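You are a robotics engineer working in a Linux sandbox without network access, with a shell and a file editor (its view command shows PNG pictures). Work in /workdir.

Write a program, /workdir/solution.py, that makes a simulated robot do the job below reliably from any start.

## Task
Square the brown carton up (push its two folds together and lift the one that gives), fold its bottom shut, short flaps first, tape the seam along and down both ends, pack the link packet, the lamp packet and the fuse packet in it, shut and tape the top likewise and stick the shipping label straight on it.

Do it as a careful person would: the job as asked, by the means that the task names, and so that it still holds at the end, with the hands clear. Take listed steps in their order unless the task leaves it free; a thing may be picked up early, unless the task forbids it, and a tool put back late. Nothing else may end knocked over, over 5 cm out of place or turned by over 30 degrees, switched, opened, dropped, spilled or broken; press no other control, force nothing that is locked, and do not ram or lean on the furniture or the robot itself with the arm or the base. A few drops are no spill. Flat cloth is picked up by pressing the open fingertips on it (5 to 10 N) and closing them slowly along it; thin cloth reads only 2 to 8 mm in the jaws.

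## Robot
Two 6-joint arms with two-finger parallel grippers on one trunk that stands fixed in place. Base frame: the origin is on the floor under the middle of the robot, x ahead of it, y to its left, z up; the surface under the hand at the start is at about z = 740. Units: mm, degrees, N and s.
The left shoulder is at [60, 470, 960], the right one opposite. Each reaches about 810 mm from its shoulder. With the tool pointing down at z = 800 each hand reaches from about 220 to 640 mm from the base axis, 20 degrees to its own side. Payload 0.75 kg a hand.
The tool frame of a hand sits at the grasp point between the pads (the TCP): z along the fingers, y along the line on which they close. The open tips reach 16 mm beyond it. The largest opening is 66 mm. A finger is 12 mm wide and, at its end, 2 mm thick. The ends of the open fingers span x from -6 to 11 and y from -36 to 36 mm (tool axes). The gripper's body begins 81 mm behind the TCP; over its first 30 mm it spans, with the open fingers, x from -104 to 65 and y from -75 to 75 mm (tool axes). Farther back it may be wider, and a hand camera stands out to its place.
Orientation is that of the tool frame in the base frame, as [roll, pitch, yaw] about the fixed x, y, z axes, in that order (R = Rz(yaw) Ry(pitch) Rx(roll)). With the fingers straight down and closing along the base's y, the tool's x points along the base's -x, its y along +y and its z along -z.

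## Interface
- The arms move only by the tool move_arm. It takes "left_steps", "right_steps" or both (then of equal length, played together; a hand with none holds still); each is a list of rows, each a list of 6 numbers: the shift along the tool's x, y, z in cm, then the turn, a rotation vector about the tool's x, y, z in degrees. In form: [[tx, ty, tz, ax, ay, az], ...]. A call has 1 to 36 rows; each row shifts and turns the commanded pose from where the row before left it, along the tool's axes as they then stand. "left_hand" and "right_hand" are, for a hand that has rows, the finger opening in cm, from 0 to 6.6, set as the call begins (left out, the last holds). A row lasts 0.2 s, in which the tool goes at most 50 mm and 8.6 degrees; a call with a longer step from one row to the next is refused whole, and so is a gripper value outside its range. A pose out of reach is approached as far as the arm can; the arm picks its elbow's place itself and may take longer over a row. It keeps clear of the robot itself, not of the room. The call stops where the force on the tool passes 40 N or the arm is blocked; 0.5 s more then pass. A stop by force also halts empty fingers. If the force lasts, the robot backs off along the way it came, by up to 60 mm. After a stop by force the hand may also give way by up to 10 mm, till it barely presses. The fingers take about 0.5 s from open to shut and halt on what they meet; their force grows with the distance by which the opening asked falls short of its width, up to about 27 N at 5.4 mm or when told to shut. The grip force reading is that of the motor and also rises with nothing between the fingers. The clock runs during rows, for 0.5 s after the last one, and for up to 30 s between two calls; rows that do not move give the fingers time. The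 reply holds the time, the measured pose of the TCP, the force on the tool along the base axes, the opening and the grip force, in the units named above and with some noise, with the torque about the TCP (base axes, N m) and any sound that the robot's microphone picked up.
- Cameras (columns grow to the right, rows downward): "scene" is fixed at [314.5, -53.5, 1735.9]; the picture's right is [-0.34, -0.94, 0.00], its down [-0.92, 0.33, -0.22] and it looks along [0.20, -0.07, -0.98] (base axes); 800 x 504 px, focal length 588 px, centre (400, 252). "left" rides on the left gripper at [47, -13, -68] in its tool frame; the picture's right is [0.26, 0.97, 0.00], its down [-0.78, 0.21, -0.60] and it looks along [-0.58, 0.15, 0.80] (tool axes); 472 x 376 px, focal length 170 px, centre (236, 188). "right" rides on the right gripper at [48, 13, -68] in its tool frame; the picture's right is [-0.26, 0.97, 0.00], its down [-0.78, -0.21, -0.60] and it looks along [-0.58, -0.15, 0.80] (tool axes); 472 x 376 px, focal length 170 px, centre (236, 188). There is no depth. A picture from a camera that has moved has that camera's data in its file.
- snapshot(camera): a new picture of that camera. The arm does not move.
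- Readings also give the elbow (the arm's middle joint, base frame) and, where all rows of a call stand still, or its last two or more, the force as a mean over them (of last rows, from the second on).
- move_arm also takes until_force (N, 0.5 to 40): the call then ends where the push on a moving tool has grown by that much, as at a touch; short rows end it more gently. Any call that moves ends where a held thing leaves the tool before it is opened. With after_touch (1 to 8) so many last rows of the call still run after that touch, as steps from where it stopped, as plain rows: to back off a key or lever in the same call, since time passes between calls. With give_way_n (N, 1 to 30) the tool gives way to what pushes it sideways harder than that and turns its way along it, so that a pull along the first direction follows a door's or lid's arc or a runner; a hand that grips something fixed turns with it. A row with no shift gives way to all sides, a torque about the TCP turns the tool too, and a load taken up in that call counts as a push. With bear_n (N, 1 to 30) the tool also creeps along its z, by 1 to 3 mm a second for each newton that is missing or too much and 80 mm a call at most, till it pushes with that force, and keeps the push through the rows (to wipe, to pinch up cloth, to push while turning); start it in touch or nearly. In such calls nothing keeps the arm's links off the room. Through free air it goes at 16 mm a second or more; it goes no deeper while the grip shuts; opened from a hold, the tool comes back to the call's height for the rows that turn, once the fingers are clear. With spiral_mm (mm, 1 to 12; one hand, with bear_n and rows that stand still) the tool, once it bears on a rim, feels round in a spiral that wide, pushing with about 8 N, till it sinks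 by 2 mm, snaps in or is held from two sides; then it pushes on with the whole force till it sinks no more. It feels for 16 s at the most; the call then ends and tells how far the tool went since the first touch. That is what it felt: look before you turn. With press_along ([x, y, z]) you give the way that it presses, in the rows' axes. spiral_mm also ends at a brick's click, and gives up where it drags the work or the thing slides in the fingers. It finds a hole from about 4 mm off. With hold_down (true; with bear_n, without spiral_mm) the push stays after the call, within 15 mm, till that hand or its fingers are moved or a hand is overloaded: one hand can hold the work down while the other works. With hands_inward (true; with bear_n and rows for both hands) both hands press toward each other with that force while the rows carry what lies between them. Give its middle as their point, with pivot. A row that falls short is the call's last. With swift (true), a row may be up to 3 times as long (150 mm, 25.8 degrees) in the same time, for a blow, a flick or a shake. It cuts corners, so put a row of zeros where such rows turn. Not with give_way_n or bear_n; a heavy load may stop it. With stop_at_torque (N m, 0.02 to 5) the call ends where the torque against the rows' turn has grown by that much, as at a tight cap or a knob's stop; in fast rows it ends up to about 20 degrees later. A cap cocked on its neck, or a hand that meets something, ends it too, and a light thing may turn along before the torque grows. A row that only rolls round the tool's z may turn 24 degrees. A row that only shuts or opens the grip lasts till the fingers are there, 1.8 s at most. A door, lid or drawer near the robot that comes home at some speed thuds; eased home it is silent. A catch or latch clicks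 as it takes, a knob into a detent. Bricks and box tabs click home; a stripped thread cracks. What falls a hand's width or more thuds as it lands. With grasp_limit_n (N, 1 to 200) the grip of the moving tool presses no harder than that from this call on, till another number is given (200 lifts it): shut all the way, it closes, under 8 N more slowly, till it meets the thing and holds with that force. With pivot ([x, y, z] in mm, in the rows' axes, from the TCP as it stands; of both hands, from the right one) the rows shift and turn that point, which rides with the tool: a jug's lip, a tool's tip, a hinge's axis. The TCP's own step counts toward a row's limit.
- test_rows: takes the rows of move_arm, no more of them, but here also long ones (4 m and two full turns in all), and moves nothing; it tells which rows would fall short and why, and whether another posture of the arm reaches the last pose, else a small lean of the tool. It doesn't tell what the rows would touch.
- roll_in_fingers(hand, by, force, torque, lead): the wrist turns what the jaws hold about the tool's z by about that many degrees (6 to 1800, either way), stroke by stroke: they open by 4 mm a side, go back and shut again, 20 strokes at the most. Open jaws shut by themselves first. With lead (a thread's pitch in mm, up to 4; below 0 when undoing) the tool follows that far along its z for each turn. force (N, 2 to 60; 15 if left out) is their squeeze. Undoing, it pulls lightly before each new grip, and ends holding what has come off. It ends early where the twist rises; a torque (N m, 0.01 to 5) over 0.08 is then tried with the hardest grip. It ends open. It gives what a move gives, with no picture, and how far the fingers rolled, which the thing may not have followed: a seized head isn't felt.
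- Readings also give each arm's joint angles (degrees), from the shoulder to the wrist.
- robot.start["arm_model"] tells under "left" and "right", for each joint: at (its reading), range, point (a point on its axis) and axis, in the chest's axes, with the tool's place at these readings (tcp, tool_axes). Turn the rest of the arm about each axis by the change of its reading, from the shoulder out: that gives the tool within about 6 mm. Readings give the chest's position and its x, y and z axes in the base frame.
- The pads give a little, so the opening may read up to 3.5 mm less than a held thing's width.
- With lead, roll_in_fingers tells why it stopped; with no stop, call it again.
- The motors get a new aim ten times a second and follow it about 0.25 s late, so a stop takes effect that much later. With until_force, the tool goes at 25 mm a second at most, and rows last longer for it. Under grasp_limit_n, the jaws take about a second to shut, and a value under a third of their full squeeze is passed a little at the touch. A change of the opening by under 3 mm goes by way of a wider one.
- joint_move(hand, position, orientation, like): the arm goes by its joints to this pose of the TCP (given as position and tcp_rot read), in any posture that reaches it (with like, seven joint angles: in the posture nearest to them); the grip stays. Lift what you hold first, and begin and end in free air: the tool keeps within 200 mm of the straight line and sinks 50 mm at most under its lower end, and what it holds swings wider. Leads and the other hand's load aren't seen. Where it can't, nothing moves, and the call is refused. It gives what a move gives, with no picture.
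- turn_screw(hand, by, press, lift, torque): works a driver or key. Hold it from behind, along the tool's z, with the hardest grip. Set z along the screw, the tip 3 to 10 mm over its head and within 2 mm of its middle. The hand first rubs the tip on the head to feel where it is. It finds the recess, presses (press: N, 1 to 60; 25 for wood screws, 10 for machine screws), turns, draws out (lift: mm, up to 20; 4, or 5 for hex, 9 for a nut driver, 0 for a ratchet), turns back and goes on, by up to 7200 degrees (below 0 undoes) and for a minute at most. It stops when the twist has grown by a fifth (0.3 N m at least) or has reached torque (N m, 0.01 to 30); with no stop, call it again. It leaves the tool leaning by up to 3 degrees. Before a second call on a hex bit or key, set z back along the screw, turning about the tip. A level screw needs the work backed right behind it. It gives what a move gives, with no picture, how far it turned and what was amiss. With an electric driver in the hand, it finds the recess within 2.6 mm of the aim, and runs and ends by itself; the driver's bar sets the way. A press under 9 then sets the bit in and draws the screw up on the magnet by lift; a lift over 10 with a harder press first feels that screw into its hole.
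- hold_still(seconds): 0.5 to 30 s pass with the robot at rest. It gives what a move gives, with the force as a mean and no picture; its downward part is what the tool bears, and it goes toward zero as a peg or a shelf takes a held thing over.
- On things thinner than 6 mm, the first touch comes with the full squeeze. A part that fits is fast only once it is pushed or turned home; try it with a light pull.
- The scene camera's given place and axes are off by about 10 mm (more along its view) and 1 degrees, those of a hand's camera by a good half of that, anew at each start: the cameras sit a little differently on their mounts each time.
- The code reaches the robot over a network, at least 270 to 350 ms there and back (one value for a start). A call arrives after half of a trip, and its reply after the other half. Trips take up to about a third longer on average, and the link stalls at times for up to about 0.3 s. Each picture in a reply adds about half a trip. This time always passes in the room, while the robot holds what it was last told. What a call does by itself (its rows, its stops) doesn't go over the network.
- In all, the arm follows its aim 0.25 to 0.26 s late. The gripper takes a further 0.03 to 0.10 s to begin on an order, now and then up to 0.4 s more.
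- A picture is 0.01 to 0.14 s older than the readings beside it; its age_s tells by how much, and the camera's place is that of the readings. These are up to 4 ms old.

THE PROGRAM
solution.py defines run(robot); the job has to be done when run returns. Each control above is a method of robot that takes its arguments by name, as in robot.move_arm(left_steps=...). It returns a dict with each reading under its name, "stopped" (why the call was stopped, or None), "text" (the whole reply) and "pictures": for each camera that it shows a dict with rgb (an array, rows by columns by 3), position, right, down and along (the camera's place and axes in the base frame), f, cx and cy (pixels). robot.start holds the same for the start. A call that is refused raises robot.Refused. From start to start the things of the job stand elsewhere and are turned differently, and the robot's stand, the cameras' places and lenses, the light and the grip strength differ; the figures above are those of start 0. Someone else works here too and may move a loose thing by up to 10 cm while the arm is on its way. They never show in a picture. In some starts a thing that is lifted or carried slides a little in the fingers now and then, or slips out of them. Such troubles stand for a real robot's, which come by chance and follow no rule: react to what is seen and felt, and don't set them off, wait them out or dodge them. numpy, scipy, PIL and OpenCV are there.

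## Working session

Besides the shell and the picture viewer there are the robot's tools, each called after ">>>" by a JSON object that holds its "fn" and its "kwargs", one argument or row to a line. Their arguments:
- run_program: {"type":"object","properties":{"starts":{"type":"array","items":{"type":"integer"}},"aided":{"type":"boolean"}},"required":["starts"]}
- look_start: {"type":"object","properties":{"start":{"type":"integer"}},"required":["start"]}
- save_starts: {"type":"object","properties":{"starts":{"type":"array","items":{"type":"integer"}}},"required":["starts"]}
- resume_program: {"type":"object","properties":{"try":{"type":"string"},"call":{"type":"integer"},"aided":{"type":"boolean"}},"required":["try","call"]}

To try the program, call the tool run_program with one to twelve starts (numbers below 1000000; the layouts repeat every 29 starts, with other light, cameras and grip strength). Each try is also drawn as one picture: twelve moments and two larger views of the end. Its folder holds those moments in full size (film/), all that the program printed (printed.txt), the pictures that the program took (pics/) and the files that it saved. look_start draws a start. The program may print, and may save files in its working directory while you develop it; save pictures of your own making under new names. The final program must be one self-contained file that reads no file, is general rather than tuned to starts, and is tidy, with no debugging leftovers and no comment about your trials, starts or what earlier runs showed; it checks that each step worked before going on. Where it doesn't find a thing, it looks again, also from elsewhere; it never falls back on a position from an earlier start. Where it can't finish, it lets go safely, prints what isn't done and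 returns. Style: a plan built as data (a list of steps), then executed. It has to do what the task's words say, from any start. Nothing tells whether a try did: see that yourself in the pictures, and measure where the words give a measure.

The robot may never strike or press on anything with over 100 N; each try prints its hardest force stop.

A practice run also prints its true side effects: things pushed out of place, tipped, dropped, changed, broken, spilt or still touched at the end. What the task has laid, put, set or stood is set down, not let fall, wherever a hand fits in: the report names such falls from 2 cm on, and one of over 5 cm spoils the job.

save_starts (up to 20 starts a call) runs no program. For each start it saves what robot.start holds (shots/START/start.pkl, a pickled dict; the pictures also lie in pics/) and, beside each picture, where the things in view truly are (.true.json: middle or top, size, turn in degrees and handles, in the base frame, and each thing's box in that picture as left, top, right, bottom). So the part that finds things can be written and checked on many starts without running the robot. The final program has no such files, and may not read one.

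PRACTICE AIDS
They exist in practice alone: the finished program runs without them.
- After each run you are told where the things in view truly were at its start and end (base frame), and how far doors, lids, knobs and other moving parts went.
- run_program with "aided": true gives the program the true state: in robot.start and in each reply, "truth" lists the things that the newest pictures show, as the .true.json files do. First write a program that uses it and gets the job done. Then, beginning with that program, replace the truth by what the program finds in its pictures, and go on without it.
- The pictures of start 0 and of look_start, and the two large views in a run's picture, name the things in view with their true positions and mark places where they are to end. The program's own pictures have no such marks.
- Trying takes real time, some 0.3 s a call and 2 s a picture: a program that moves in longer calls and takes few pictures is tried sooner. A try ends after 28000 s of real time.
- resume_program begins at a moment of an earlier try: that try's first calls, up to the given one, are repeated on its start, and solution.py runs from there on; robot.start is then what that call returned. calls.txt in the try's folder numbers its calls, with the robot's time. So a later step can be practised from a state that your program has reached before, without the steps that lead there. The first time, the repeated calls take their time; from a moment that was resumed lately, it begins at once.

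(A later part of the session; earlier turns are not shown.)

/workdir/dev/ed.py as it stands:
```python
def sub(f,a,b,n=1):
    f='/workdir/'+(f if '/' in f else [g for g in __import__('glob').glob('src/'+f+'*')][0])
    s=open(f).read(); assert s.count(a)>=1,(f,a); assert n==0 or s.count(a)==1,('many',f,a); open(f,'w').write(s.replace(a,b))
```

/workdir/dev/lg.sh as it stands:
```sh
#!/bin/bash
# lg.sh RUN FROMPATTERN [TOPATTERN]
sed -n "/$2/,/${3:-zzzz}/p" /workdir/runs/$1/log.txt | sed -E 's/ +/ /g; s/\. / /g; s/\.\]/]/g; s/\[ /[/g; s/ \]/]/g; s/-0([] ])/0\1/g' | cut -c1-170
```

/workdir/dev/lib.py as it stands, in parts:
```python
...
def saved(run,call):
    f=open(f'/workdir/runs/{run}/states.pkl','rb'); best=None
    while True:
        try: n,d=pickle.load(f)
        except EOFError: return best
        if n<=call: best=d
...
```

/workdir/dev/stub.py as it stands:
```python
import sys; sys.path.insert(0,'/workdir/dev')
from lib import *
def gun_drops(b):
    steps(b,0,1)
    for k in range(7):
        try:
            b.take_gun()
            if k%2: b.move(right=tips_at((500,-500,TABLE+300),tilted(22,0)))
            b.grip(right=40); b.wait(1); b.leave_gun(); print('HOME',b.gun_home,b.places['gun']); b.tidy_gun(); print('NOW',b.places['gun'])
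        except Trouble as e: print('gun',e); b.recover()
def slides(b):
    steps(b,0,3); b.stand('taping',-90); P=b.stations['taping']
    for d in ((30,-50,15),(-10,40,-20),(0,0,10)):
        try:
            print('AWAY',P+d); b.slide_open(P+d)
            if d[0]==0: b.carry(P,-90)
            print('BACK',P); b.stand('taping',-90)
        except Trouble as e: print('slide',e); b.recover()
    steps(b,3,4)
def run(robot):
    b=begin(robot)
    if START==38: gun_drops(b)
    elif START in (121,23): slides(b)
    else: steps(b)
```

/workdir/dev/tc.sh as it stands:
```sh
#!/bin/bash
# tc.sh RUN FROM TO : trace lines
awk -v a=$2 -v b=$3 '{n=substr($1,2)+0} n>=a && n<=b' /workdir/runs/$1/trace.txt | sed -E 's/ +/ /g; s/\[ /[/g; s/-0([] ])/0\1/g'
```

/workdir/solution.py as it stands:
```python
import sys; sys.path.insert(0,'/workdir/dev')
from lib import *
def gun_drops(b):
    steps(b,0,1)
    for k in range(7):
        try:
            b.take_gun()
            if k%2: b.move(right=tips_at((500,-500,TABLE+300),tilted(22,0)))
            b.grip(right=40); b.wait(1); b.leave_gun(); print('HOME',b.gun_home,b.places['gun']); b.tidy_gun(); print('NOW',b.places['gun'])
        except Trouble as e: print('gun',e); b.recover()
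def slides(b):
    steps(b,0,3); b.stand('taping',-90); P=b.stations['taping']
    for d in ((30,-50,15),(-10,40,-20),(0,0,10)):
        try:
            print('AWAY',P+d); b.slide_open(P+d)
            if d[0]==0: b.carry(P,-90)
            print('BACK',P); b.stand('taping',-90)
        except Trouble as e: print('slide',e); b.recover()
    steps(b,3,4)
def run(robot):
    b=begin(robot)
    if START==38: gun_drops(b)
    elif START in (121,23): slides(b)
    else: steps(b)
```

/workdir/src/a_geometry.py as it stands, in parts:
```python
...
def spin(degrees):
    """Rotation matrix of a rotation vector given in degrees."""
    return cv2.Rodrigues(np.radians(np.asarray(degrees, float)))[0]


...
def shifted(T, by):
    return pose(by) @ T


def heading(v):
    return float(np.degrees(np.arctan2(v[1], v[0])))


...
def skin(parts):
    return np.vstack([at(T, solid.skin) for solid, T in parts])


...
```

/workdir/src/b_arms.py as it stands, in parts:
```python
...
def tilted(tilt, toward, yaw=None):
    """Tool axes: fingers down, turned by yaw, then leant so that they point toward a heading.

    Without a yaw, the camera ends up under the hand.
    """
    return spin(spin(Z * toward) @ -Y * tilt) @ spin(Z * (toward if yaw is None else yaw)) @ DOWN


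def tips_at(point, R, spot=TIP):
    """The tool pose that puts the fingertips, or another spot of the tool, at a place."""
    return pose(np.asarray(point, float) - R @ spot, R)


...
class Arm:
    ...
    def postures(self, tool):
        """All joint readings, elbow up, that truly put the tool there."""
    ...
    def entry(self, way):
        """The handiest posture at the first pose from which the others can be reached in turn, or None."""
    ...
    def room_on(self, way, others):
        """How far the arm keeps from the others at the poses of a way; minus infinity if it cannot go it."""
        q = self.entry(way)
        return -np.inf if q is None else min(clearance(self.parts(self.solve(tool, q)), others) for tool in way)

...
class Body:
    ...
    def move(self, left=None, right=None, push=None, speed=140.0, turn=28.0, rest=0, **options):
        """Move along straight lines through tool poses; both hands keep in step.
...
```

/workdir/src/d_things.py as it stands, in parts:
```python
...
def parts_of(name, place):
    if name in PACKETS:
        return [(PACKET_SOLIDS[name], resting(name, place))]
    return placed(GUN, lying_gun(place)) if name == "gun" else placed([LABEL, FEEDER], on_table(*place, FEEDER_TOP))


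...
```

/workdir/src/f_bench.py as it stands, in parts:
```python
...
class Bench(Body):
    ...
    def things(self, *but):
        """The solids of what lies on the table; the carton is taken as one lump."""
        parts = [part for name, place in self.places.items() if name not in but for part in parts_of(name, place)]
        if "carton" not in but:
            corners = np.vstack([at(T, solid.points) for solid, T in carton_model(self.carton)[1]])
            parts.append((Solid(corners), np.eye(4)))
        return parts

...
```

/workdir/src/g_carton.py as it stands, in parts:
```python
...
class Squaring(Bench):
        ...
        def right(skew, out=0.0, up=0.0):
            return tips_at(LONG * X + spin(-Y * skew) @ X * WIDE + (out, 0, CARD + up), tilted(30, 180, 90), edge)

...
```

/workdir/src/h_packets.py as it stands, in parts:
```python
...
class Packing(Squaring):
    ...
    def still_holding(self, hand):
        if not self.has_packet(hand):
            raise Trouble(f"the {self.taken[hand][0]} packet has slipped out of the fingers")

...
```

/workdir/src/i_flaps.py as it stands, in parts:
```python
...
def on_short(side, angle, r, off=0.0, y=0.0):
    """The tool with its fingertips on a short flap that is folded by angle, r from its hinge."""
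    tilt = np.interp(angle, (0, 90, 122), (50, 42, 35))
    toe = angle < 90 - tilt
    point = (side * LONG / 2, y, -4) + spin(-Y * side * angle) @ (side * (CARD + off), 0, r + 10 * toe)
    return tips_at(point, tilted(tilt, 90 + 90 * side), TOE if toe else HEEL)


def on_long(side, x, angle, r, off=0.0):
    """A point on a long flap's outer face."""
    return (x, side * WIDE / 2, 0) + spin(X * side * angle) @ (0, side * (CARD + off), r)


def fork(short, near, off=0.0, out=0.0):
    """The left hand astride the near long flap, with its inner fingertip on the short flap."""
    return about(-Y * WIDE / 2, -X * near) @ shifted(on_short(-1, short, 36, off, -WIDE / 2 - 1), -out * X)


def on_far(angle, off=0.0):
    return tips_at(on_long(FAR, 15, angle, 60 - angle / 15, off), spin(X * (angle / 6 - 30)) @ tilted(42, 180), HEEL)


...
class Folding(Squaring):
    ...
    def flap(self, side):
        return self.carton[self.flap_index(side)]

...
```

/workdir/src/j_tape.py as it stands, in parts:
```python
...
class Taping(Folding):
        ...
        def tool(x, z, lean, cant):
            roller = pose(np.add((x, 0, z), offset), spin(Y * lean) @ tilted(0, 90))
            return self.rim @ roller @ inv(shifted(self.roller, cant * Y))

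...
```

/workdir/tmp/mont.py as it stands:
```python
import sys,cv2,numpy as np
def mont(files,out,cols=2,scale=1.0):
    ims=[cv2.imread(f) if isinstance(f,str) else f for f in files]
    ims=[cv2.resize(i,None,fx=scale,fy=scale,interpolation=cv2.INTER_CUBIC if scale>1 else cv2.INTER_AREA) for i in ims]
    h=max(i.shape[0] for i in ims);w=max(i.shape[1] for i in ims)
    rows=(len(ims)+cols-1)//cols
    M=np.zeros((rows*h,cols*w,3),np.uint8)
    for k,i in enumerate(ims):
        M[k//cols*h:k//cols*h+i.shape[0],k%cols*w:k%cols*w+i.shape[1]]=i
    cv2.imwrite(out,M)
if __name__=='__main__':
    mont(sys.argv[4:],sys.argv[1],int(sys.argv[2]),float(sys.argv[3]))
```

View /workdir/tmp/m.png

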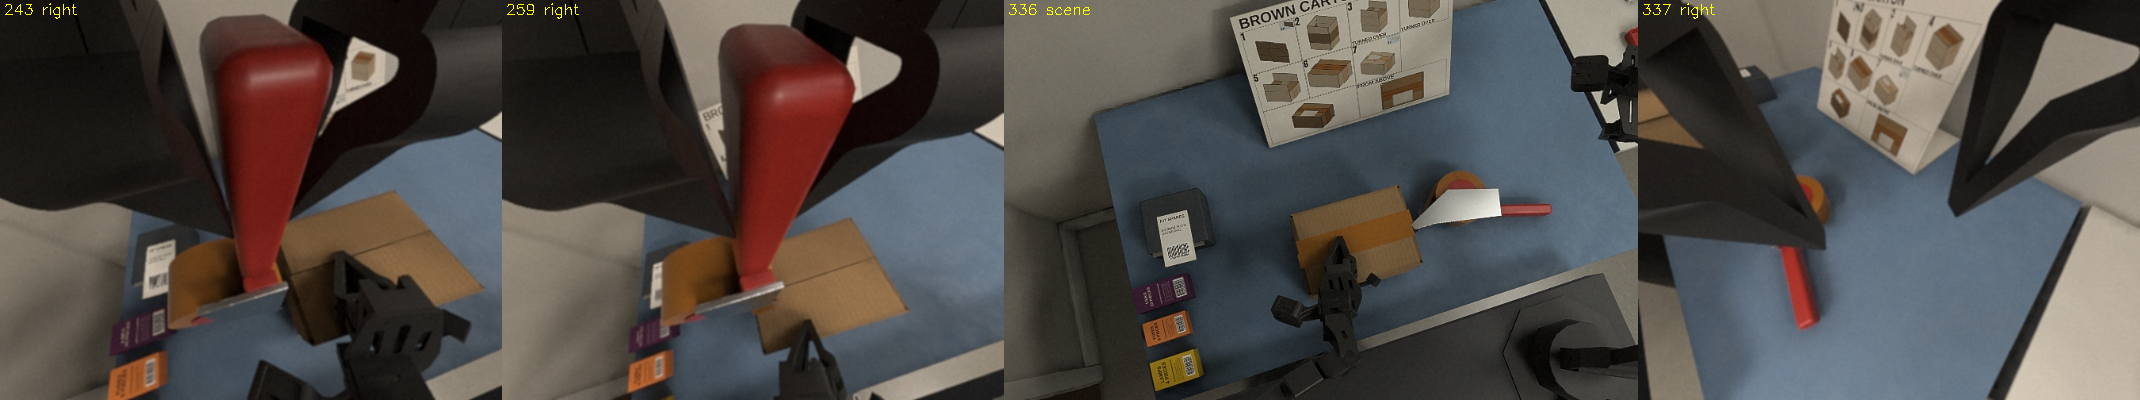

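```bash
cd /workdir; dev/lg.sh 069_start177 "DO stand taping" | cut -c1-200 | head -50; echo; dev/lg.sh 069_start206 "DO stand taping" | cut -c1-200 | grep -v "find\|gun _gun\|heard" | head -80; ls -d runs/*_start{3,32,61,90,119,148} 2>/dev/null
```

```text
DO stand taping -90 call 172 t 340
[175] loc stand:256 [395 -155 -87 0 89] 0.82
[183] loc carry:202 [395 -155 -87 0 89] 0.86
[194] loc carry:214 [427 -164 -91 -90 89] 0.75
DO fold_shorts call 194 t 377
DO fold_far call 199 t 392
[204] loc catch_shorts:96 [432 -163 -91 -90 89] 0.72
 at ['fold_far:117', 'catch_shorts:108', 'move:402', 'onward:186'] 209
Trying to shut and tape its bottom: the left hand cannot reach [375 -95 922].
DO stand taping -90 call 219 t 434
[222] loc stand:256 [431 -150 -96 -90 87] 0.85
[226] loc carry:202 [431 -150 -96 -90 87] 0.63
[235] loc carry:214 [428 -162 -86 -90 87] 0.53
DO fold_shorts call 235 t 456
DO fold_far call 239 t 468
 at ['fold_far:117', 'catch_shorts:94', 'reach:376'] 239
Trying to shut and tape its bottom: the right hand cannot reach all that it has to.
DO stand taping -90 call 246 t 482
[249] loc stand:256 [439 -162 -88 -90 87] 0.82
[253] loc carry:202 [439 -163 -88 -90 88] 0.6
[263] loc carry:214 [427 -164 -87 -90 87] 0.61
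DO fold_shorts call 263 t 504
DO fold_far call 267 t 516
 at ['fold_far:117', 'catch_shorts:94', 'reach:376'] 267
Trying to shut and tape its bottom: the right hand cannot reach all that it has to.
DO stand taping -90 call 274 t 531
[277] loc stand:256 [436 -164 -89 -90 88] 0.8
[281] loc carry:202 [436 -165 -90 -90 89] 0.61
[290] loc carry:214 [428 -163 -87 -90 87] 0.63
DO fold_shorts call 290 t 552
DO fold_far call 294 t 564
 at ['fold_far:117', 'catch_shorts:94', 'reach:376'] 294
Trying to shut and tape its bottom: the right hand cannot reach all that it has to.
DO stand taping -90 call 301 t 579
[304] loc stand:256 [436 -164 -89 -90 88] 0.82
[308] loc carry:202 [436 -164 -89 -90 89] 0.61
[317] loc carry:214 [424 -163 -87 -90 87] 0.62
DO fold_shorts call 317 t 600
DO fold_far call 321 t 612
 at ['fold_far:117', 'catch_shorts:94', 'reach:376'] 321
Trying to shut and tape its bottom: the right hand cannot reach all that it has to.
FAILED

DO stand taping -90 call 143 t 290
[146] loc stand:256 [384 -138 -88 0 88] 0.85
[154] loc carry:202 [384 -139 -88 0 89] 0.81
[165] loc carry:214 [422 -163 -90 -90 88] 0.72
DO fold_shorts call 165 t 325
DO fold_far call 168 t 337
[173] loc catch_shorts:96 [426 -163 -89 -90 89] 0.76
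DO fold_near call 193 t 384
[196] loc fold_near:155 [427 -164 -92 -90 89] 0.89
[210] loc fold_near:167 [426 -164 -91 -90 89] 0.86
DO take_gun call 210 t 413
DO lay_tape call 224 t 439
[237] loc hold_aside:226 [426 -163 -91 -90 89] 0.88
DO put_gun_back call 252 t 507
DO check_tape call 258 t 520
[264] loc check_tape:286 [427 -162 -90 -90 89] 0.76
STEP 4 turn it over call 267 t 529
DO stand packing 90 call 267 t 529
[270] loc stand:256 [427 -162 -90 -90 89] 0.74
[278] loc carry:202 [427 -162 -90 -90 88] 0.7
[288] loc carry:214 [438 -167 -89 0 88] 0.78
[292] loc carry:202 [438 -168 -89 0 90] 0.8
[304] loc carry:214 [435 -165 -91 90 87] 0.6
[312] loc carry:202 [435 -165 -91 90 89] 0.64
[322] loc carry:214 [404 -7 -91 90 89] 0.56
STEP 5 pack the link packet call 322 t 628
DO stand packing 90 call 322 t 628
[325] loc stand:256 [404 -7 -92 90 89] 0.53
DO pack link call 325 t 628
[340] loc pack:253 [404 -4 -92 90 88] 0.74
[343] loc pack:256 [404 -4 -92 90 88] 0.66
STEP 6 pack the lamp packet call 351 t 673
DO stand packing 90 call 351 t 673
[354] loc stand:256 [404 -5 -92 90 88] 0.71
DO pack lamp call 354 t 673
[368] loc pack:253 [404 -5 -92 90 89] 0.7
[371] loc pack:256 [404 -4 -92 90 89] 0.75
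STEP 7 pack the fuse packet call 377 t 714
DO stand packing 90 call 377 t 714
[380] loc stand:256 [404 -5 -92 90 88] 0.67
DO pack fuse call 380 t 714
[395] loc pack:253 [404 -4 -91 90 89] 0.75
[398] loc pack:256 [404 -5 -92 90 88] 0.73
STEP 8 shut and tape its top call 404 t 755
DO stand taping 90 call 404 t 755
[407] loc stand:256 [404 -5 -92 90 88] 0.7
[411] loc carry:202 [405 -6 -91 90 89] 0.57
[421] loc carry:214 [425 -162 -90 90 88] 0.6
DO fold_shorts call 421 t 783
DO fold_far call 426 t 795
 at ['fold_far:117', 'catch_shorts:94', 'reach:376'] 426
Trying to shut and tape its top: the left hand cannot reach all that it has to.
DO stand taping 90 call 433 t 810
[436] loc stand:256 [426 -162 -91 90 89] 0.82
DO fold_shorts call 436 t 810
DO fold_far call 440 t 823
 at ['fold_far:117', 'catch_shorts:94', 'reach:376'] 440
Trying to shut and tape its top: the left hand cannot reach all that it has to.
DO stand taping 90 call 447 t 838
[450] loc stand:256 [431 -162 -93 90 89] 0.8
DO fold_shorts call 450 t 838
DO fold_far call 453 t 850
 at ['fold_far:117', 'catch_shorts:94', 'reach:376'] 453
Trying to shut and tape its top: the left hand cannot reach all that it has to.
DO stand taping 90 call 460 t 865
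[463] loc stand:256 [436 -161 -94 90 89] 0.8
[467] loc carry:202 [436 -162 -94 90 88] 0.55
[477] loc carry:214 [433 -161 -91 90 88] 0.53
DO fold_shorts call 477 t 888
DO fold_far call 481 t 899
 at ['fold_far:117', 'catch_shorts:94', 'reach:376'] 481
Trying to shut and tape its top: the left hand cannot reach all that it has to.
DO stand taping 90 call 488 t 913
[491] loc stand:256 [435 -160 -92 90 89] 0.8
[495] loc carry:202 [435 -161 -92 90 88] 0.56
[506] loc carry:214 [433 -163 -91 90 89] 0.56
DO fold_shorts call 506 t 937
DO fold_far call 511 t 950
 at ['fold_far:117', 'catch_shorts:94', 'reach:376'] 511
Trying to shut and tape its top: the left hand cannot reach all that it has to.
runs/055_start3
runs/058_start3
runs/059_start3
runs/064_start119
```

```bash
cd /workdir; for r in runs/06[4-9]_start*; do [ -f $r/log.txt ] || continue; n=${r##*start}; echo -n "$(basename $r) L$((n%29)) : "; grep -E "loc (stand|carry|slide_open|catch_shorts|fold_near)|DO fold_shorts" $r/log.txt | awk '/DO fold_shorts/{printf " | %s ->", last; k=2; next} {match($0,/\[[0-9]+ -?[0-9]+ -?[0-9]+ /); s=substr($0,RSTART+1,RLENGTH-2); if(k>0){split(s,a," "); printf " %s", a[1]; k--}; split(s,a," "); last=a[1]}'; echo; done; git log --oneline 2>/dev/null | head -3; grep -n "slant" runs/068_start1*/solution.py | head -3; ls dev tmp | head -120 | tr '\n' ' '
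```

```text
064_start102 L15 :  |  ->   |  ->  
064_start116 L0 :  |  ->   |  ->   |  ->   |  ->   |  ->   |  ->  
064_start117 L1 :  |  ->   |  ->  
064_start118 L2 :  |  ->   |  ->  
064_start119 L3 :  |  ->   |  ->  
064_start120 L4 :  |  ->   |  ->  
064_start121 L5 : 
064_start122 L6 :  |  ->   |  ->   |  ->  
064_start123 L7 :  |  ->   |  ->   |  ->  
064_start144 L28 :  |  ->   |  ->  
064_start38 L9 : 
065_start121 L5 :  |  ->  
065_start23 L23 :  |  ->  
065_start38 L9 : 
066_start153 L8 :  |  ->   |  ->  
066_start154 L9 :  |  ->   |  ->  
066_start155 L10 :  |  ->   |  ->  
066_start156 L11 :  |  ->  
066_start157 L12 :  |  ->   |  ->  
066_start164 L19 :  |  ->   |  ->   |  ->  
066_start165 L20 :  |  ->   |  ->  
066_start166 L21 :  |  ->   |  ->  
066_start167 L22 :  |  ->   |  ->  
066_start168 L23 :  |  ->   |  ->  
066_start169 L24 :  |  ->   |  ->  
066_start170 L25 :  |  ->   |  ->  
067_start171 L26 :  |  ->   |  ->  
067_start172 L27 :  |  ->   |  ->  
067_start173 L28 :  |  ->   |  ->  
067_start174 L0 :  |  ->   |  ->  
067_start175 L1 :  |  ->   |  ->  
067_start176 L2 :  |  ->   |  ->  
067_start177 L3 :  |  ->   |  ->  
067_start178 L4 :  |  ->   |  ->  
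067_start179 L5 : 
067_start180 L6 :  |  ->   |  ->  
067_start181 L7 :  |  ->   |  ->  
067_start185 L11 :  |  ->   |  ->  
068_start182 L8 :  |  ->   |  ->  
068_start183 L9 :  |  ->   |  ->  
068_start184 L10 :  |  ->   |  ->  
068_start186 L12 :  |  ->   |  ->  
068_start187 L13 :  |  ->   |  ->  
068_start188 L14 :  |  ->   |  ->  
068_start189 L15 :  |  ->   |  ->  
068_start190 L16 :  |  ->   |  ->  
068_start191 L17 :  |  ->   |  ->  
068_start192 L18 : 
068_start206 L3 :  |  ->   |  ->  
068_start208 L5 :  |  ->   |  ->  
069_start177 L3 :  |  ->   |  ->   |  ->   |  ->   |  ->
069_start179 L5 :  |  ->   |  ->   |  ->   |  ->   |  ->  
069_start192 L18 :  |  ->   |  ->  
069_start193 L19 :  |  ->   |  ->  
069_start194 L20 :  |  ->   |  ->  
069_start195 L21 :  |  ->   |  ->  
069_start196 L22 :  |  ->   |  ->  
069_start197 L23 :  |  ->   |  ->  
069_start198 L24 :  |  ->   |  ->  
069_start201 L27 :  |  ->   |  ->  
069_start202 L28 :  |  ->  
069_start206 L3 :  |  ->   |  ->  |  ->  |  ->   |  ->   |  ->
dev: __pycache__ base.py build.sh dry.py dry_more.py ed.py exp.py flaps028.py geo.py lg.sh lib.py savelayout.py src_old stub.py sum.sh tape031.py tape034.py tape039.py tapes.py tc.sh w1.sh walls.py  tmp: __pycache__ a.png b.png bad2_5_9478.pkl bad_11_9089.pkl bad_15_7906.pkl bad_15_8074.pkl bad_5_7614.pkl bad_5_7660.pkl bad_5_8133.pkl bad_5_8666.pkl bad_5_8955.pkl bad_5_9059.pkl bad_5_9419.pkl cal.py col.py d1.txt d2.txt dry dry0.txt dry1.txt dry10.txt dry12.txt dry13.txt dry14.txt dry15.txt dry16.txt dry17.txt dry18.txt dry4.txt dry5.txt dry6.txt dry7.txt dry8.txt dry9.txt dry_0.txt dry_14.txt dry_22.txt dry_7.txt e1.py e2.py e3.py e4.py e5.py e6.py e7.py fing.py g2.py gr.py greedy.py gun.py hold.py k.py lay.py m.png mont.py o.png o.py o.txt o2.txt pk.py r1.txt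 servo.py src058 src059 src060 src063 src064 stiff.py study.pkl study.py study2.py study3.py t5.py t_177.py t_192.py t_192b.py t_bad.py t_bad2.py t_bal.py t_body.py t_c.py t_c2.py t_c3.py t_carton.py t_cross.py t_edge.py t_edge2.py t_edge3.py t_f.py t_f2.py t_ff.py t_find.py t_fl.py t_fp.py 
```

```bash
cd /workdir; for r in 064_start119 067_start177 068_start206; do echo == $r; cat runs/$r/printed.txt | cut -c1-200 | head; dev/lg.sh $r "DO stand taping" | grep -E "loc (carry:2[01][0-9]|catch|fold_near)|DO fold_shorts|Trying" | cut -c1-100; done; diff tmp/src064/i_flaps.py src/i_flaps.py; cat tmp/t_177.py | head -60; ls -t tmp/*.py | head -8
```

```text
== 064_start119
[175] loc carry:200 [391 -142 -86 0 88] 0.79
[185] loc carry:212 [426 -163 -90 -90 90] 0.82
DO fold_shorts call 185 t 385
[197] loc catch_shorts:97 [426 -161 -89 -90 92] 0.86
[217] loc fold_near:154 [426 -167 -92 -90 89] 0.94
[230] loc fold_near:166 [426 -167 -92 -90 89] 0.9
[296] loc carry:200 [425 -167 -91 -90 88] 0.74
[307] loc carry:212 [439 -168 -89 0 89] 0.78
[311] loc carry:200 [439 -168 -90 0 90] 0.65
[323] loc carry:212 [440 -164 -90 90 89] 0.72
[331] loc carry:200 [440 -164 -90 90 89] 0.74
[340] loc carry:212 [403 -6 -91 90 89] 0.66
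[425] loc carry:200 [404 -6 -91 90 89] 0.67
[435] loc carry:212 [424 -161 -90 90 89] 0.73
DO fold_shorts call 435 t 846
[442] loc catch_shorts:97 [425 -162 -89 90 89] 0.82
[462] loc fold_near:154 [423 -164 -93 90 88] 0.93
[477] loc fold_near:166 [423 -164 -92 90 89] 0.91
== 067_start177
[153] loc carry:200 [392 -111 -86 0 89] 0.77
[164] loc carry:212 [428 -164 -90 -90 87] 0.75
DO fold_shorts call 164 t 321
[176] loc catch_shorts:96 [429 -167 -88 -90 88] 0.75
[196] loc fold_near:153 [433 -162 -91 -90 87] 0.9
[211] loc fold_near:165 [436 -163 -91 -90 87] 0.87
Trying to shut and tape its bottom: tape is missing on the left end.
[282] loc carry:200 [436 -162 -90 -90 87] 0.69
[291] loc carry:212 [427 -163 -87 -90 87] 0.68
DO fold_shorts call 291 t 569
[304] loc fold_near:153 [428 -163 -87 -90 86] 0.83
[318] loc fold_near:165 [430 -161 -86 -90 87] 0.87
Trying to turn it over: the right hand cannot reach all that it has to.
Trying to turn it over: the right hand cannot reach all that it has to.
Trying to turn it over: the right hand cannot reach all that it has to.
Trying to turn it over: the right hand cannot reach all that it has to.
== 068_start206
[218] loc carry:202 [382 -136 -89 0 88] 0.79
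[229] loc carry:214 [426 -163 -89 -90 88] 0.73
DO fold_shorts call 229 t 452
[241] loc catch_shorts:96 [426 -162 -88 -90 89] 0.75
[264] loc fold_near:153 [426 -169 -91 -90 89] 0.86
[279] loc fold_near:165 [426 -171 -91 -90 89] 0.87
[348] loc carry:202 [424 -170 -91 -90 88] 0.66
[358] loc carry:214 [440 -165 -89 0 89] 0.62
[362] loc carry:202 [442 -166 -89 0 90] 0.66
[373] loc carry:214 [437 -169 -90 90 85] 0.51
[381] loc carry:202 [437 -167 -90 90 86] 0.38
[392] loc carry:214 [403 -8 -91 90 87] 0.35
[488] loc carry:202 [403 -6 -93 90 92] 0.37
[498] loc carry:214 [424 -162 -90 90 87] 0.39
DO fold_shorts call 498 t 938
[506] loc catch_shorts:96 [422 -159 -89 90 92] 0.63
[534] loc fold_near:153 [302 -194 -64 90 89] 0.35
Trying to shut and tape its top: the left hand cannot reach all that it has to.
Trying to shut and tape its top: cannot make out the carton.
Trying to shut and tape its top: cannot make out the carton.
Trying to shut and tape its top: cannot make out the carton.
Trying to shut and tape its top: cannot make out the carton.
4d3
< SIDE = {"left": -1, "right": 1}
10c9
< def on_short(side, angle, r, off=0.0, y=0.0, slant=0.0):
---
> def on_short(side, angle, r, off=0.0, y=0.0):
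15c14
<     return tips_at(point, tilted(tilt, 90 + 90 * side + slant), TOE if toe else HEEL)
---
>     return tips_at(point, tilted(tilt, 90 + 90 * side), TOE if toe else HEEL)
61c60
<         if (at(self.left.aimed, TIP) - at(self.left.now, TIP))[2] > 9:
---
>         if self.left.lag()[2] < -9:
77,78c76,77
<         slant = {"left": np.interp(self.carton[0], (385, 425), (0, 22)), "right": 0}
<         ways = {name: [self.rim @ on_short(side, a, 33, 20 * (k == 0), 0, slant[name]) for k, a in enumerate(angles)]
---
>         y = np.interp(self.carton[0], (385, 425), (0, -15))
>         ways = {name: [self.rim @ on_short(side, a, 33, 20 * (k == 0), y) for k, a in enumerate(angles)]
105a105
>         self.move(push={"left": -(2 + 0.5 * np.clip(self.left.lag()[2], 0, 4)) * Z})
128,130c128,131
<             yielded = (at(self.left.now, TIP) - at(self.left.aimed, TIP)) * (1, 1, 0) * forked
<             if np.linalg.norm(yielded) > 22:
<                 raise Trouble("the carton gives way to the push on its far flap")
---
>             yielded = self.left.lag() * (1, 1, 0) * forked
>             if np.linalg.norm(yielded) > 22 or self.right.lag() @ self.rim[:3, 1] > 14:
>                 self.move(right=self.rim @ way[1::-1], push={name: 0 * Z for name in HANDS}, speed=80)
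>                 raise Trouble("the far flap is stuck")
import sys,io; sys.path.insert(0,'/workdir/dev')
from dry import *
rng=np.random.default_rng(0)
def fresh():
    r=Fake(3); b=Job.__new__(Job); b.__dict__.update(saved('067_start177',376)); b.robot=r; r.b=b; return b
def loc(b,*a,**k):
    if sys._getframe(1).f_code.co_name=='carry' and 'rolls' in k: b.carton[:3]+=rng.normal(0,1,3)*(4,5,2.5)
    return 0.
Bench.locate=loc
for i in range(12):
    b=fresh(); b.carton[:3]+=rng.uniform(-1,1,3)*(12,12,8)*(i>0); c=b.carton[:3].copy()
    try: b.stand('packing',90); b.packed=list(PACKETS); [b.places.pop(n) for n in PACKETS]; b.park(); b.stand('taping',90); print(c,'ok')
    except Trouble as e: print(c,e,b.carton[:4])
tmp/t_192b.py
tmp/t_ff.py
tmp/t_w2.py
tmp/t_bal.py
tmp/t_192.py
tmp/t_177.py
tmp/t_rand2.py
tmp/t_f2.py
```

```bash
cd /workdir; dev/tc.sh 069_start206 420 440 | cut -c1-200; dev/tc.sh 069_start177 194 210 | cut -c1-200; dev/tc.sh 069_start177 235 240 | cut -c1-200; cat dev/lib.py | head -60
```

```text
[422] follow:337 l [411 -36 871] e[1 0 -3] F[8 -7 -2] w28 r [409 -288 872] e[-2 0 -2] F[1 0 2] w28 
[423] settle:463 l [409 -37 875] e[-1 0 1] F[5 -5 -3] w28 r [413 -288 876] e[2 0 2] F[0 0 -4] w28 
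[424] settle:463 r [412 -289 874] e[1 -1 0] F[7 0 -3] w28 
[425] fold_shorts:81 l [414 -93 829] e[3 3 6] F[-3 3 4] w28 r [415 -229 824] e[4 -2 1] F[-3 0 5] w28 
[426] fold_shorts:87 l [425 -84 870] e[-1 1 2] F[10 -10 -2] w28 r [426 -238 868] e[0 1 -1] F[6 2 -3] w28 
[428] recover:18 l [425 -83 869] e[0 2 0] F[1 -1 -3] w48 
[429] recover:18 r [425 -238 868] e[-1 0 -1] F[-3 0 0] w48 
[430] withdraw:473 l [425 -84 870] e[0 2 1] F[3 -2 -1] w48 r [425 -238 868] e[-1 0 -1] F[-2 0 -1] w48 
[431] withdraw:482 l [426 -63 952] e[1 1 2] F[1 0 -4] w48 
[432] withdraw:482 r [427 -260 948] e[2 0 -1] F[0 0 -4] w48 
[433] follow:337 l [325 380 1005] e[0 0 1] F[6 -2 1] w48 r [328 -560 1005] e[3 0 1] F[7 -2 1] w48 
[437] follow:337 l [414 -34 874] e[1 2 0] F[-6 5 2] w28 r [409 -285 872] e[2 2 -2] F[1 0 2] w28 
[438] settle:463 r [407 -286 874] e[-1 1 0] F[6 2 -3] w28 
[439] fold_shorts:81 l [416 -94 826] e[4 2 3] F[-1 1 4] w28 r [412 -232 826] e[3 -5 3] F[-1 1 5] w28 
[440] fold_shorts:87 l [427 -84 865] e[0 1 -3] F[9 -10 -3] w28 r [423 -242 867] e[-1 -4 -1] F[5 2 -4] w28 
[195] follow:337 l [414 -39 945] e[1 -2 3] F[1 0 2] w28 r [411 -290 942] e[0 0 0] F[-2 0 0] w28 
[196] settle:463 l [414 -36 939] e[0 1 -3] F[2 -2 2] w28 
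[197] settle:463 l [413 -37 940] e[0 0 -2] F[1 -1 -4] w28 
[198] fold_shorts:81 l [417 -95 894] e[4 3 3] F[-2 -1 5] w28 r [413 -231 891] e[1 -2 0] F[-2 1 4] w28 
[199] fold_shorts:87 l [428 -86 932] e[0 1 -5] F[10 -11 0] w28 r [427 -240 935] e[1 0 -1] F[1 1 -4] w28 
[200] follow:337 l [393 -63 1036] e[2 0 -3] F[8 -8 1] w28 r [611 -330 1096] e[-1 0 -3] F[1 -2 -3] w0 
[202] follow:337 l [358 -36 939] e[1 -2 1] F[1 0 1] w28 r [452 -231 943] e[0 0 0] F[-3 -1 0] w0 
[205] catch_shorts:98 l [365 -42 938] e[0 0 0] F[-6 6 0] w28 r [457 -230 943] e[1 -1 0] F[-6 -1 0] w0 
[206] catch_shorts:101 l [364 -86 938] e[0 1 0] F[-5 7 0] w28 
[207] catch_shorts:102 l [364 -100 910] e[2 1 1] F[0 2 4] w28 r [459 -215 906] e[3 -2 2] F[1 -1 3] w0 
[208] catch_shorts:105 l [364 -101 909] e[1 1 0] F[-4 6 2] w28 
[209] catch_shorts:106 l [363 -101 908] e[1 1 -2] F[4 -5 2] w3 
[236] follow:337 l [406 -36 938] e[1 1 -4] F[8 -7 -2] w28 r [421 -289 941] e[0 0 -1] F[-6 -1 0] w28 
[237] settle:463 l [405 -37 943] e[0 0 0] F[3 -2 -3] w28 
[238] fold_shorts:81 l [410 -96 895] e[1 1 4] F[-4 3 4] w28 r [418 -231 891] e[1 -2 0] F[-4 0 4] w28 
[239] fold_shorts:87 l [424 -86 935] e[1 -1 -1] F[9 -11 0] w28 r [432 -239 934] e[-1 -1 -3] F[0 0 -4] w28 
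import os,glob,pickle,time,sys,json
os.environ.setdefault('OMP_NUM_THREADS','1')
for _f in sorted(glob.glob('/workdir/src/*.py')): exec(compile(open(_f).read(),_f,'exec'))
from scipy.optimize import least_squares
np.set_printoptions(precision=1, suppress=True, linewidth=200)
sys.path.append('/workdir/tmp')
from mont import mont
def wrap(angle, period=360.0):
    return (angle + period / 2) % period - period / 2


def draw(view,parts=(),s=1.0,col=(0,255,0),im=None):
    if im is None: im=cv2.resize(cv2.cvtColor(np.uint8(view.rgb),cv2.COLOR_RGB2BGR),None,fx=s,fy=s,interpolation=cv2.INTER_CUBIC)
    if len(parts):
        for p in view.outline(parts,4)[2]: cv2.circle(im,tuple(np.int32((p+.5)*s*16-8)),12,col,-1,cv2.LINE_AA,4)
    return im
class Proxy:
    def __init__(s,robot,n=0): s._r=robot; s.n=n; s.start=robot.start; s.last=robot.start; s.Refused=robot.Refused; s.truth={}; s.note(robot.start)
    def note(s,r):
        if 'truth' in r: s.truth={t['name'].replace('brown carton ',''):t for t in r['truth']}
        for l in r.get('text','').split('\n'):
            if l and not l.startswith(('left_','right_','time_s','chest','taken')) and 'joints allow' not in l and 'stops so far' not in l: print(f'  [{s.n}]',l[:200])
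    def __getattr__(s,k):
        def f(**kw):
            s.n+=1; r=getattr(s._r,k)(**kw); s.note(r)
            if 'time_s' in r: s.last=r
            return r
        return f
def sig(r): return np.r_[r['time_s'],r['left_joint angles'],r['right_joint angles']]
def check(b,name,wait=True):
    if wait: b.wait(0.5)
    keep(b)
    p=b.robot; d={k:v for k,v in b.__dict__.items() if k!='robot'}
    pickle.dump((sig(p.last),p.n,d),open(f'ck_{name}.pkl','wb')); print(f'CK {name} call {p.n} t {p.last["time_s"]}')
def saved(run,call):
    f=open(f'/workdir/runs/{run}/states.pkl','rb'); best=None
    while True:
        try: n,d=pickle.load(f)
        except EOFError: return best
        if n<=call: best=d
def keep(b):
    with open('states.pkl','ab') as f: pickle.dump((b.robot.n,{k:v for k,v in b.__dict__.items() if k not in('robot','views')}),f)
def begin(robot,run=None,call=None,cls=None):
    sys.stdout=open('log.txt','w',buffering=1)
    cls=cls or globals().get('Job',Bench); p=Proxy(robot)
    if run:
        b=cls.__new__(cls); b.__dict__.update(saved(run,call)); b.robot=p; p.n=call; b.resumed=run
        fresh=cls(Proxy(type('R',(),dict(start=pickle.load(open('/workdir/shots/0/start.pkl','rb')),Refused=None))))
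        for o,n in [(b,fresh)]+[(b.arms[h],fresh.arms[h]) for h in HANDS]:
            for k,v in n.__dict__.items(): o.__dict__.setdefault(k,v)
        return b
    if robot.start['time_s']>0:
        best=None
        for f in sorted(glob.glob('/workdir/runs/*/ck_*.pkl'),key=os.path.getmtime)[::-1][:600]:
            try: s,n,d=pickle.load(open(f,'rb'))
            except Exception: continue
            e=abs(s-sig(robot.start)).sum()
            if best is None or e<best[0]: best=(e,f,n,d)
            if e<.01: break
        b=cls.__new__(cls); b.__dict__.update(best[3]); b.robot=p; p.n=best[2]; b.resumed=best[1].split('ck_')[-1][:-4]; print('resumed',best[1][13:],round(best[0],1))
```

```bash
cd /workdir; cat dev/dry.py; cat > tmp/t_far.py <<'E'
import sys,io; sys.path.insert(0,'/workdir/dev')
from lib import *
ed={}
for r in sorted(glob.glob('/workdir/runs/06[3-9]_start*')):
    if not os.path.exists(r+'/states.pkl'): continue
    d=saved(os.path.basename(r),150)
    if d and d.get('stations'): ed.setdefault(int(r.split('start')[1])%29,[]).append(round(d['table'][0,3]))
print(sorted(ed.items(),key=lambda t:-t[1][0]))
def R(arm,T):
    T=inv(arm.base)@T; return np.linalg.norm(T[:3,3]-arm.hand*T[:3,2]-arm.shoulder)
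for run,call in (('069_start206',426),('069_start206',168),('069_start177',199),('069_start177',239),('064_start119',438),('068_start206',503)):
    b=Job.__new__(Job); b.__dict__.update(saved(run,call))
    near,far=b.flap(NEAR),b.flap(FAR)
    way = [shifted(on_far(far, 15), 45 * Z), on_far(far, 10), on_far(90)]
    L=b.rim @ [fork(55, near, 10, 55), fork(91, near), fork(89, 42),fork(89,35)]
    Rr=b.rim @ [on_short(1, 55, 45, 10, 25), shifted(way[0], 8 * Y), *way]
    print(run,call,b.carton[:5],round(near),round(far),'L',[(round(R(b.left,T)),len(b.left.postures(T))) for T in L],'R',[(round(R(b.right,T)),len(b.right.postures(T))) for T in Rr], b.right.entry(Rr) is not None)
E
python tmp/t_far.py
```

```text
"""python dev/dry.py LAYOUTS... : run the plan on an ideal kinematic robot with ideal eyes"""
import sys,os
sys.path.insert(0,'/workdir/dev')
import lib
from lib import *
lib.DRY=True
def layout(k):
    f=f'/workdir/ck/layout{k}.pkl'
    if not os.path.exists(f):
        s0=pickle.load(open(f'/workdir/shots/{k}/start.pkl','rb')); T={}
        for g in glob.glob(f'/workdir/shots/{k}/pics/*.true.json'): T.update({t['name'].replace('brown carton ',''):t for t in json.load(open(g))['things']})
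        P=lambda n,a=0:np.r_[T[n]['centre'][:2],T[n]['yaw']+a]
        pl={n:P(n+' packet') for n in PACKETS}; pl['label']=P('shipping label',90); V=[View('scene',s0['pictures']['scene'])]
        pl['gun']=P('red tape gun') if 'red tape gun' in T else {1:np.r_[480,-470,10.],6:np.r_[464,-506,10.]}.get(k,find_gun(V)[1])
        c=true_state(T,flat_state(find_flat(V))); tb=search(V,"table",0,[oblong((0,400),(-800,0))],np.arange(-12,13,2),((100,700),(-560,560)),"grey")[0]
        pickle.dump((pl,c[:3],tb),open(f,'wb'))
    return pickle.load(open(f,'rb'))
class Fake:
    Refused=KeyError; truth={}
    def __init__(s,k): s.start=pickle.load(open(f'/workdir/shots/{k}/start.pkl','rb')); s.n=0; s.last={'time_s':0}; s.L=layout(k)
    def __getattr__(s,k):
        def f(**kw):
            s.n+=1; s.last['time_s']+=.9+.2*max([len(v) for n,v in kw.items() if n.endswith('_steps')]+[0])
            for h in HANDS:
                if h+'_hand' in kw:
                    w=kw[h+'_hand']*10; a=s.b.arms[h]
                    for n,p in s.b.places.items():
                        if w==0 and clearance(placed(fingers(0),a.aimed),parts_of(n,p))<0: w={'gun':21.7,'label':0}.get(n) if n not in PACKETS else abs((inv(resting(n,p))@a.aimed)[:3,1]).round()@PACKETS[n]-1
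                    a.opening=w
            return {}
        return f
def take(b,r):
    for a in b.arms.values(): a.q=a.goal.copy()
    if abs(b.right.push[1])>15: b.right.q=b.right.solve(shifted(b.right.now,12*Y),b.right.q)
def survey(b):
    pl,c,tb=b.robot.L; b.places={k:v.copy() for k,v in pl.items()}; b.carton=flat_state(c); b.table=on_table(*tb); b.scene=np.eye(4); b.park(); exec(os.environ.get('ODD',''))
Body.take=take; Bench.find=lambda *a,**k:None; Bench.locate=lambda *a,**k:0.; PLAN[0].actions[0]=(survey,)
Job.seen_outside=lambda b,n:n in b.places; Job.seen_inside=lambda b,n:n not in b.places and not b.taken
_room=Body.room; _swing=Body.swing
def room(b,*a): r=_room(b,*a); b._r.append(r); return r
def swing(b,*a,**k):
    b._r=[]; _swing(b,*a,**k)
    if max(b._r)<0 or len(b._r)>16: print('   route',who(),len(b._r),round(max(b._r)))
Body.room=room; Body.swing=swing
_set=Job.set_packet
def setp(b,n,h,p): print('  ',n,h[0],round(np.degrees(np.arccos(-b.arms[h].aimed[2,2].clip(-1,1)))),p[:3].round().astype(int).tolist(),end=''); _set(b,n,h,p)
Job.set_packet=setp
if os.path.exists('/workdir/dev/dry_more.py'): exec(open('/workdir/dev/dry_more.py').read())
def go(r,last=None):
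    b=r.b=Job(r); t=time.time()
    for i,step in enumerate(PLAN[:last]):
        try:
            for f,*a in step.actions: f(b,*a)
        except Trouble as e:
            import traceback; print(' FAIL',step.what,e,[f'{f.name}:{f.lineno}' for f in traceback.extract_tb(e.__traceback__)][1:4]); return False
    print(' ok',r.n,'calls',round(r.last['time_s']),'s cpu',round(time.time()-t)); report(); return True
if __name__=='__main__':
    for k in sys.argv[2:] or range(19):
        r=Fake(int(k)); print(k,r.L[2][:2].astype(int),end=''); go(r,int(sys.argv[1]))
[(3, [343, 346, 342, 345, 342]), (28, [303, 303, 303]), (11, [299, 299]), (14, [298]), (18, [298]), (0, [297, 299]), (15, [296, 298]), (8, [296, 298]), (26, [296]), (21, [293, 295]), (19, [292, 295]), (7, [291, 293]), (20, [291, 289]), (4, [290, 289]), (2, [247, 242]), (16, [247]), (6, [246, 247]), (1, [245, 244]), (9, [245, 245, 246, 247]), (24, [244, 245]), (17, [244]), (23, [242, 242, 243]), (27, [242, 242]), (10, [241, 241]), (22, [241, 240]), (5, [200, 200, 199, 198, 199]), (13, [200]), (25, [199]), (12, [198, 196])]
069_start206 426 [ 425.5 -161.9  -89.8   90.    88.3] 0 0 L [(468, 2), (529, 2), (596, 0), (585, 2)] R [(405, 2), (580, 2), (572, 2), (559, 2), (452, 2)] True
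069_start206 168 [ 422.1 -163.4  -89.7  -90.    88.3] 0 0 L [(482, 2), (538, 2), (599, 2), (590, 2)] R [(420, 2), (595, 1), (588, 1), (570, 2), (461, 2)] True
069_start177 199 [ 427.1 -163.8  -90.6  -90.    88.7] 0 0 L [(485, 2), (540, 2), (603, 2), (594, 2)] R [(423, 2), (599, 1), (592, 1), (574, 2), (465, 2)] True
069_start177 239 [ 428.  -161.8  -86.4  -90.    86.6] 2 0 L [(479, 2), (539, 2), (590, 2), (582, 2)] R [(439, 2), (614, 0), (607, 0), (589, 1), (478, 2)] False
064_start119 438 [ 424.4 -161.3  -90.1   90.    89.1] 0 0 L [(467, 2), (527, 2), (595, 2), (584, 2)] R [(403, 2), (577, 2), (570, 2), (557, 2), (451, 2)] True
068_start206 503 [ 423.5 -162.   -89.9   90.    86.7] 0 0 L [(468, 2), (528, 2), (595, 2), (584, 2)] R [(404, 2), (579, 2), (571, 2), (558, 2), (451, 2)] True
```

```bash
cd /workdir; python - <<'E'
import sys; sys.path.insert(0,'dev')
from ed import sub
sub('i','''on_short(side, a, 33, 10 * (a < 60)) for a in (90, 70, 55)]''','''on_short(side, a, 33, 10 * (a < 60), y) for a in (90, 70, 55)]''')
sub('i','''def on_far(angle, off=0.0):
    return tips_at(on_long(FAR, 15, angle, 60 - angle / 15, off), spin(X * (angle / 6 - 30)) @ tilted(42, 180), HEEL)''',
'''def on_far(angle, off=0.0, lean=30.0):
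    return tips_at(on_long(FAR, 15, angle, 60 - angle / 15, off), spin(X * (angle / 6 - lean)) @ tilted(42, 180), HEEL)''')
sub('i','''        way = [shifted(on_far(far, 15), 45 * Z), on_far(far, 10), on_far(90)]
''','''        lean = np.interp(self.carton[0], (400, 425), (30, 18))
        way = [shifted(on_far(far, 15, lean), 45 * Z), on_far(far, 10), on_far(90)]
''')
sub('i','''fork(91, near), fork(89, 42)],''','''fork(91, near), fork(89, 34)],''')
sub('i','''        self.move(left=self.rim @ fork(89, 42), turn=20, rest=1)
''','''        tipped = next((angle for angle in range(42, 30, -1) if self.left.postures(self.rim @ fork(89, angle + 1))), 30)
        self.move(left=self.rim @ fork(89, tipped), turn=20, rest=1)
''')
E
grep -n '"taping"\|stations' src/*.py | cut -c1-170; dev/lg.sh 069_start202 "DO pack fuse" | cut -c1-220 | head -20; python - <<'E'
import sys; sys.path.insert(0,'/workdir/dev')
from lib import *
d=saved('069_start202',150); print(d['table'][:2,3],heading(d['table'][:,0]),d['places'],d['stations'])
for n in PACKETS: print(n, at(inv(d['table']),np.r_[d['places'][n][:2],740]))
E
```

```text
src/g_carton.py:30:    def choose_stations(self):
src/g_carton.py:42:        self.stations = {
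src/g_carton.py:45:            "taping": np.array([taping, np.interp(taping, (380, 425), (-178, -162)), -90.0]),
src/g_carton.py:55:            left = way(self.stations["flat"], (x, y, 12), tilted(tilt, toward))
src/g_carton.py:58:                return {"left": left, "right": way(self.stations["flat"], (150, 0, 12), tilted(12, 60))}
src/g_carton.py:59:        step = (self.stations["flat"] + 15 * Y - self.carton[PLACE]) * (1, 1, 0)
src/g_carton.py:67:            if abs((self.carton[PLACE] - self.stations["flat"]) / (10, 12, 5)).max() < 1:
src/g_carton.py:77:            self.carton[PLACE] = self.stations["flat"]
src/g_carton.py:249:        return self.carton[ROLL] != 0 and np.linalg.norm((self.carton[PLACE] - self.stations[station])[:2]) < 50
src/g_carton.py:253:        place, turning = self.stations[station], self.stations["turning"]
src/h_packets.py:56:        zones = [(WORK_ZONE, np.eye(4)), (LEFT_LANE, on_table(*self.stations["flat"]))][:1 if self.creased else 2]
src/h_packets.py:65:        parts, farthest = parts_of(name, place), max(station[0] for station in self.stations.values()) + 125
src/h_packets.py:68:        slide = Solid(skin(carton_model(self.carton)[1] + flat_parts(self.stations["flat"])))
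src/k_label.py:60:            self.stations["labelling"] = self.stations["taping"] + skew * Z
src/z_job.py:6:        self.stations, self.squeezes, self.labelled = {}, 0, False
src/z_job.py:37:    Step("look the table over", [(Job.survey,), (Job.choose_stations,)]),
src/z_job.py:40:    Step("shut and tape its bottom", [(Job.stand, "taping", -90), *SHUT_AND_TAPE], tries=5),
src/z_job.py:43:    Step("shut and tape its top", [(Job.stand, "taping", 90), *SHUT_AND_TAPE], tries=5),
DO pack fuse call 415 t 793
[421] find fuse[395 228 -1] [0.87]
[424] find fuse[395 228 -1] [0.94]
[429] loc pack:253 [356 -5 -93 90 87] 0.9
 [430] heard: thud
 [430] stopped in row 1 (left hand): the held thing left the tool; the commanded pose is now the measured one
 at ['pack:254', 'reach:377', 'swing:355', 'follow:337'] 430
Trying to pack the fuse packet: a move was stopped: stopped in row 1 (left hand): the held thing left the tool; the commanded pose is now the measured one.
DO stand packing 90 call 439 t 831
[442] loc stand:256 [356 -5 -93 90 87] 0.8
DO pack fuse call 442 t 831
 at ['pack:243', 'make_room:158', 'find:108'] 461
Trying to pack the fuse packet: cannot find the fuse.
DO stand packing 90 call 467 t 867
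[470] loc stand:256 [356 -4 -93 90 87] 0.82
DO pack fuse call 470 t 867
 at ['pack:243', 'make_room:158', 'find:108'] 489
Trying to pack the fuse packet: cannot find the fuse.
DO stand packing 90 call 495 t 904
[498] loc stand:256 [356 -5 -93 90 87] 0.82
[303.2 274.2] -0.32577697530430294 {'gun': array([ 513. , -510.2,   19.6]), 'label': array([507.2, 154.5,  20.3]), 'link': array([323.7, 227. ,  -0.3]), 'fuse': array([394.6, 228.2,  -0.6]), 'lamp': array([652.6, 240. , -90.3])} {'flat': array([ 365., -195.,  -90.]), 'turning': array([ 398.2, -165. ,  -90. ]), 'taping': array([ 395.2, -172.6,  -90. ]), 'packing': array([357.9,  -5. , -90. ])}
link [ 20.7 -47.2   0. ]
lamp [349.5 -32.2   0. ]
fuse [ 91.6 -45.5   0. ]
```

```bash
cd /workdir; python - <<'E'
import sys; sys.path.insert(0,'dev')
from ed import sub
sub('g','''        (edge, left_edge), feeder = self.table[:2, 3], skin(parts_of("label", self.places["label"]))[:, 0].min()
        taping = np.clip(edge + 92, 368, max(425, edge + 80))
''','''        def taping(least):
            x = np.clip(edge + 92, 368, max(412, edge + least))
            return np.array([x, np.interp(x, (380, 425), (-178, -162)), -90.0])

        (edge, left_edge), feeder = self.table[:2, 3], skin(parts_of("label", self.places["label"]))[:, 0].min()
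''')
sub('g','''            "taping": np.array([taping, np.interp(taping, (380, 425), (-178, -162)), -90.0]),
''','''            "bottom": taping(80), "top": taping(72),
''')
sub('k','self.stations["taping"]','self.stations["top"]')
sub('z','(Job.stand, "taping", -90)','(Job.stand, "bottom", -90)')
sub('z','(Job.stand, "taping", 90)','(Job.stand, "top", 90)')
sub('h','''        self.move(**{hand: shifted(tool, 65 * Z)}, speed=90, carrying=True)
        self.still_holding(hand)
        return True
''','''        self.move(**{hand: self.way_up(arm, tool)}, speed=90, carrying=True)
        self.still_holding(hand)
        return True

    def way_up(self, arm, tool):
        """Tool poses that lift a packet, and take it away from the table's edges if there is room for that."""
        x, y, _ = at(inv(self.table), tool[:3, 3])
        way = [shifted(tool, 40 * Z), shifted(tool, (np.clip(45 - x, 0, 15), -np.clip(90 + y, 0, 25), 65))]
        return way if arm.room_on(way, self.things()) > 8 else [shifted(tool, 65 * Z)]
''')
E
grep -n taping dev/stub.py dev/dry_more.py dev/lib.py | head; (python dev/dry.py 20 3 28 5 > tmp/d1.txt 2>&1 &  python dev/dry.py 20 0 1 12 > tmp/d2.txt 2>&1; wait); cat tmp/d1.txt tmp/d2.txt | cut -c1-260
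```

```text
dev/stub.py:12:    steps(b,0,3); b.stand('taping',-90); P=b.stations['taping']
dev/stub.py:17:            print('BACK',P); b.stand('taping',-90)
3 [343 250]   lamp l 0 [549, 198, -1]   lamp l 0 [533, 198, -1]   fuse l 0 [365, 201, -1]   lamp l 0 [437, 200, -1]   link l 0 [517, 189, -1]
  from [ 77.7  56.5  20.  132.3 -79.7 -17.6] [] 609
   route pack:260 17 4

  from [ 75.6  57.6  22.1 142.7 -78.6 -21. ] [] 607
 ok 319 calls 817 s cpu 35
28 [302 275]   link l 0 [324, 225, 0]   fuse l 20 [396, 225, 180]   lamp r 38 [404, 115, 0]   lamp l 20 [651, 242, 270]   lamp l 20 [324, 225, 180]
  from [ 77.7  57.5  22.3 142.3 -79.1 -20.1] [] 607
 ok 313 calls 816 s cpu 33
5 [200 277]   lamp l 0 [254, 227, -1]   fuse r 38 [331, 167, -1]   fuse l 20 [388, 196, 179]   link r 14 [244, 135, 89]   fuse l 20 [334, 227, -1]   link l 20 [406, 196, 179]   route pack:260 17 4

  from [ 80.3  57.5  22.3 141.5 -80.7 -18. ] [] 607
 ok 327 calls 842 s cpu 26
0 [298 274]   link l 0 [551, 195, 0]   fuse l 0 [463, 195, 0]   lamp r 59 [341, 195, 0]   lamp l 0 [363, 223, 90]
  from [ 78.   58.1  21.1 142.3 -79.8 -20.2] [] 608
 ok 311 calls 797 s cpu 18
1 [244 326]   link l 20 [555, 240, 181]   lamp l 20 [387, 238, 1]   fuse l 0 [307, 237, 1]
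  from [ 80.3  57.5  22.3 141.5 -80.7 -18. ] [] 607
 ok 297 calls 756 s cpu 11
12 [195 272]   link l 0 [360, 221, 90]   lamp l 0 [463, 193, 0]   fuse l 0 [255, 213, 0]
  from [ 80.3  57.4  22.5 141.5 -80.6 -18. ] [] 607
 ok 297 calls 759 s cpu 12
```

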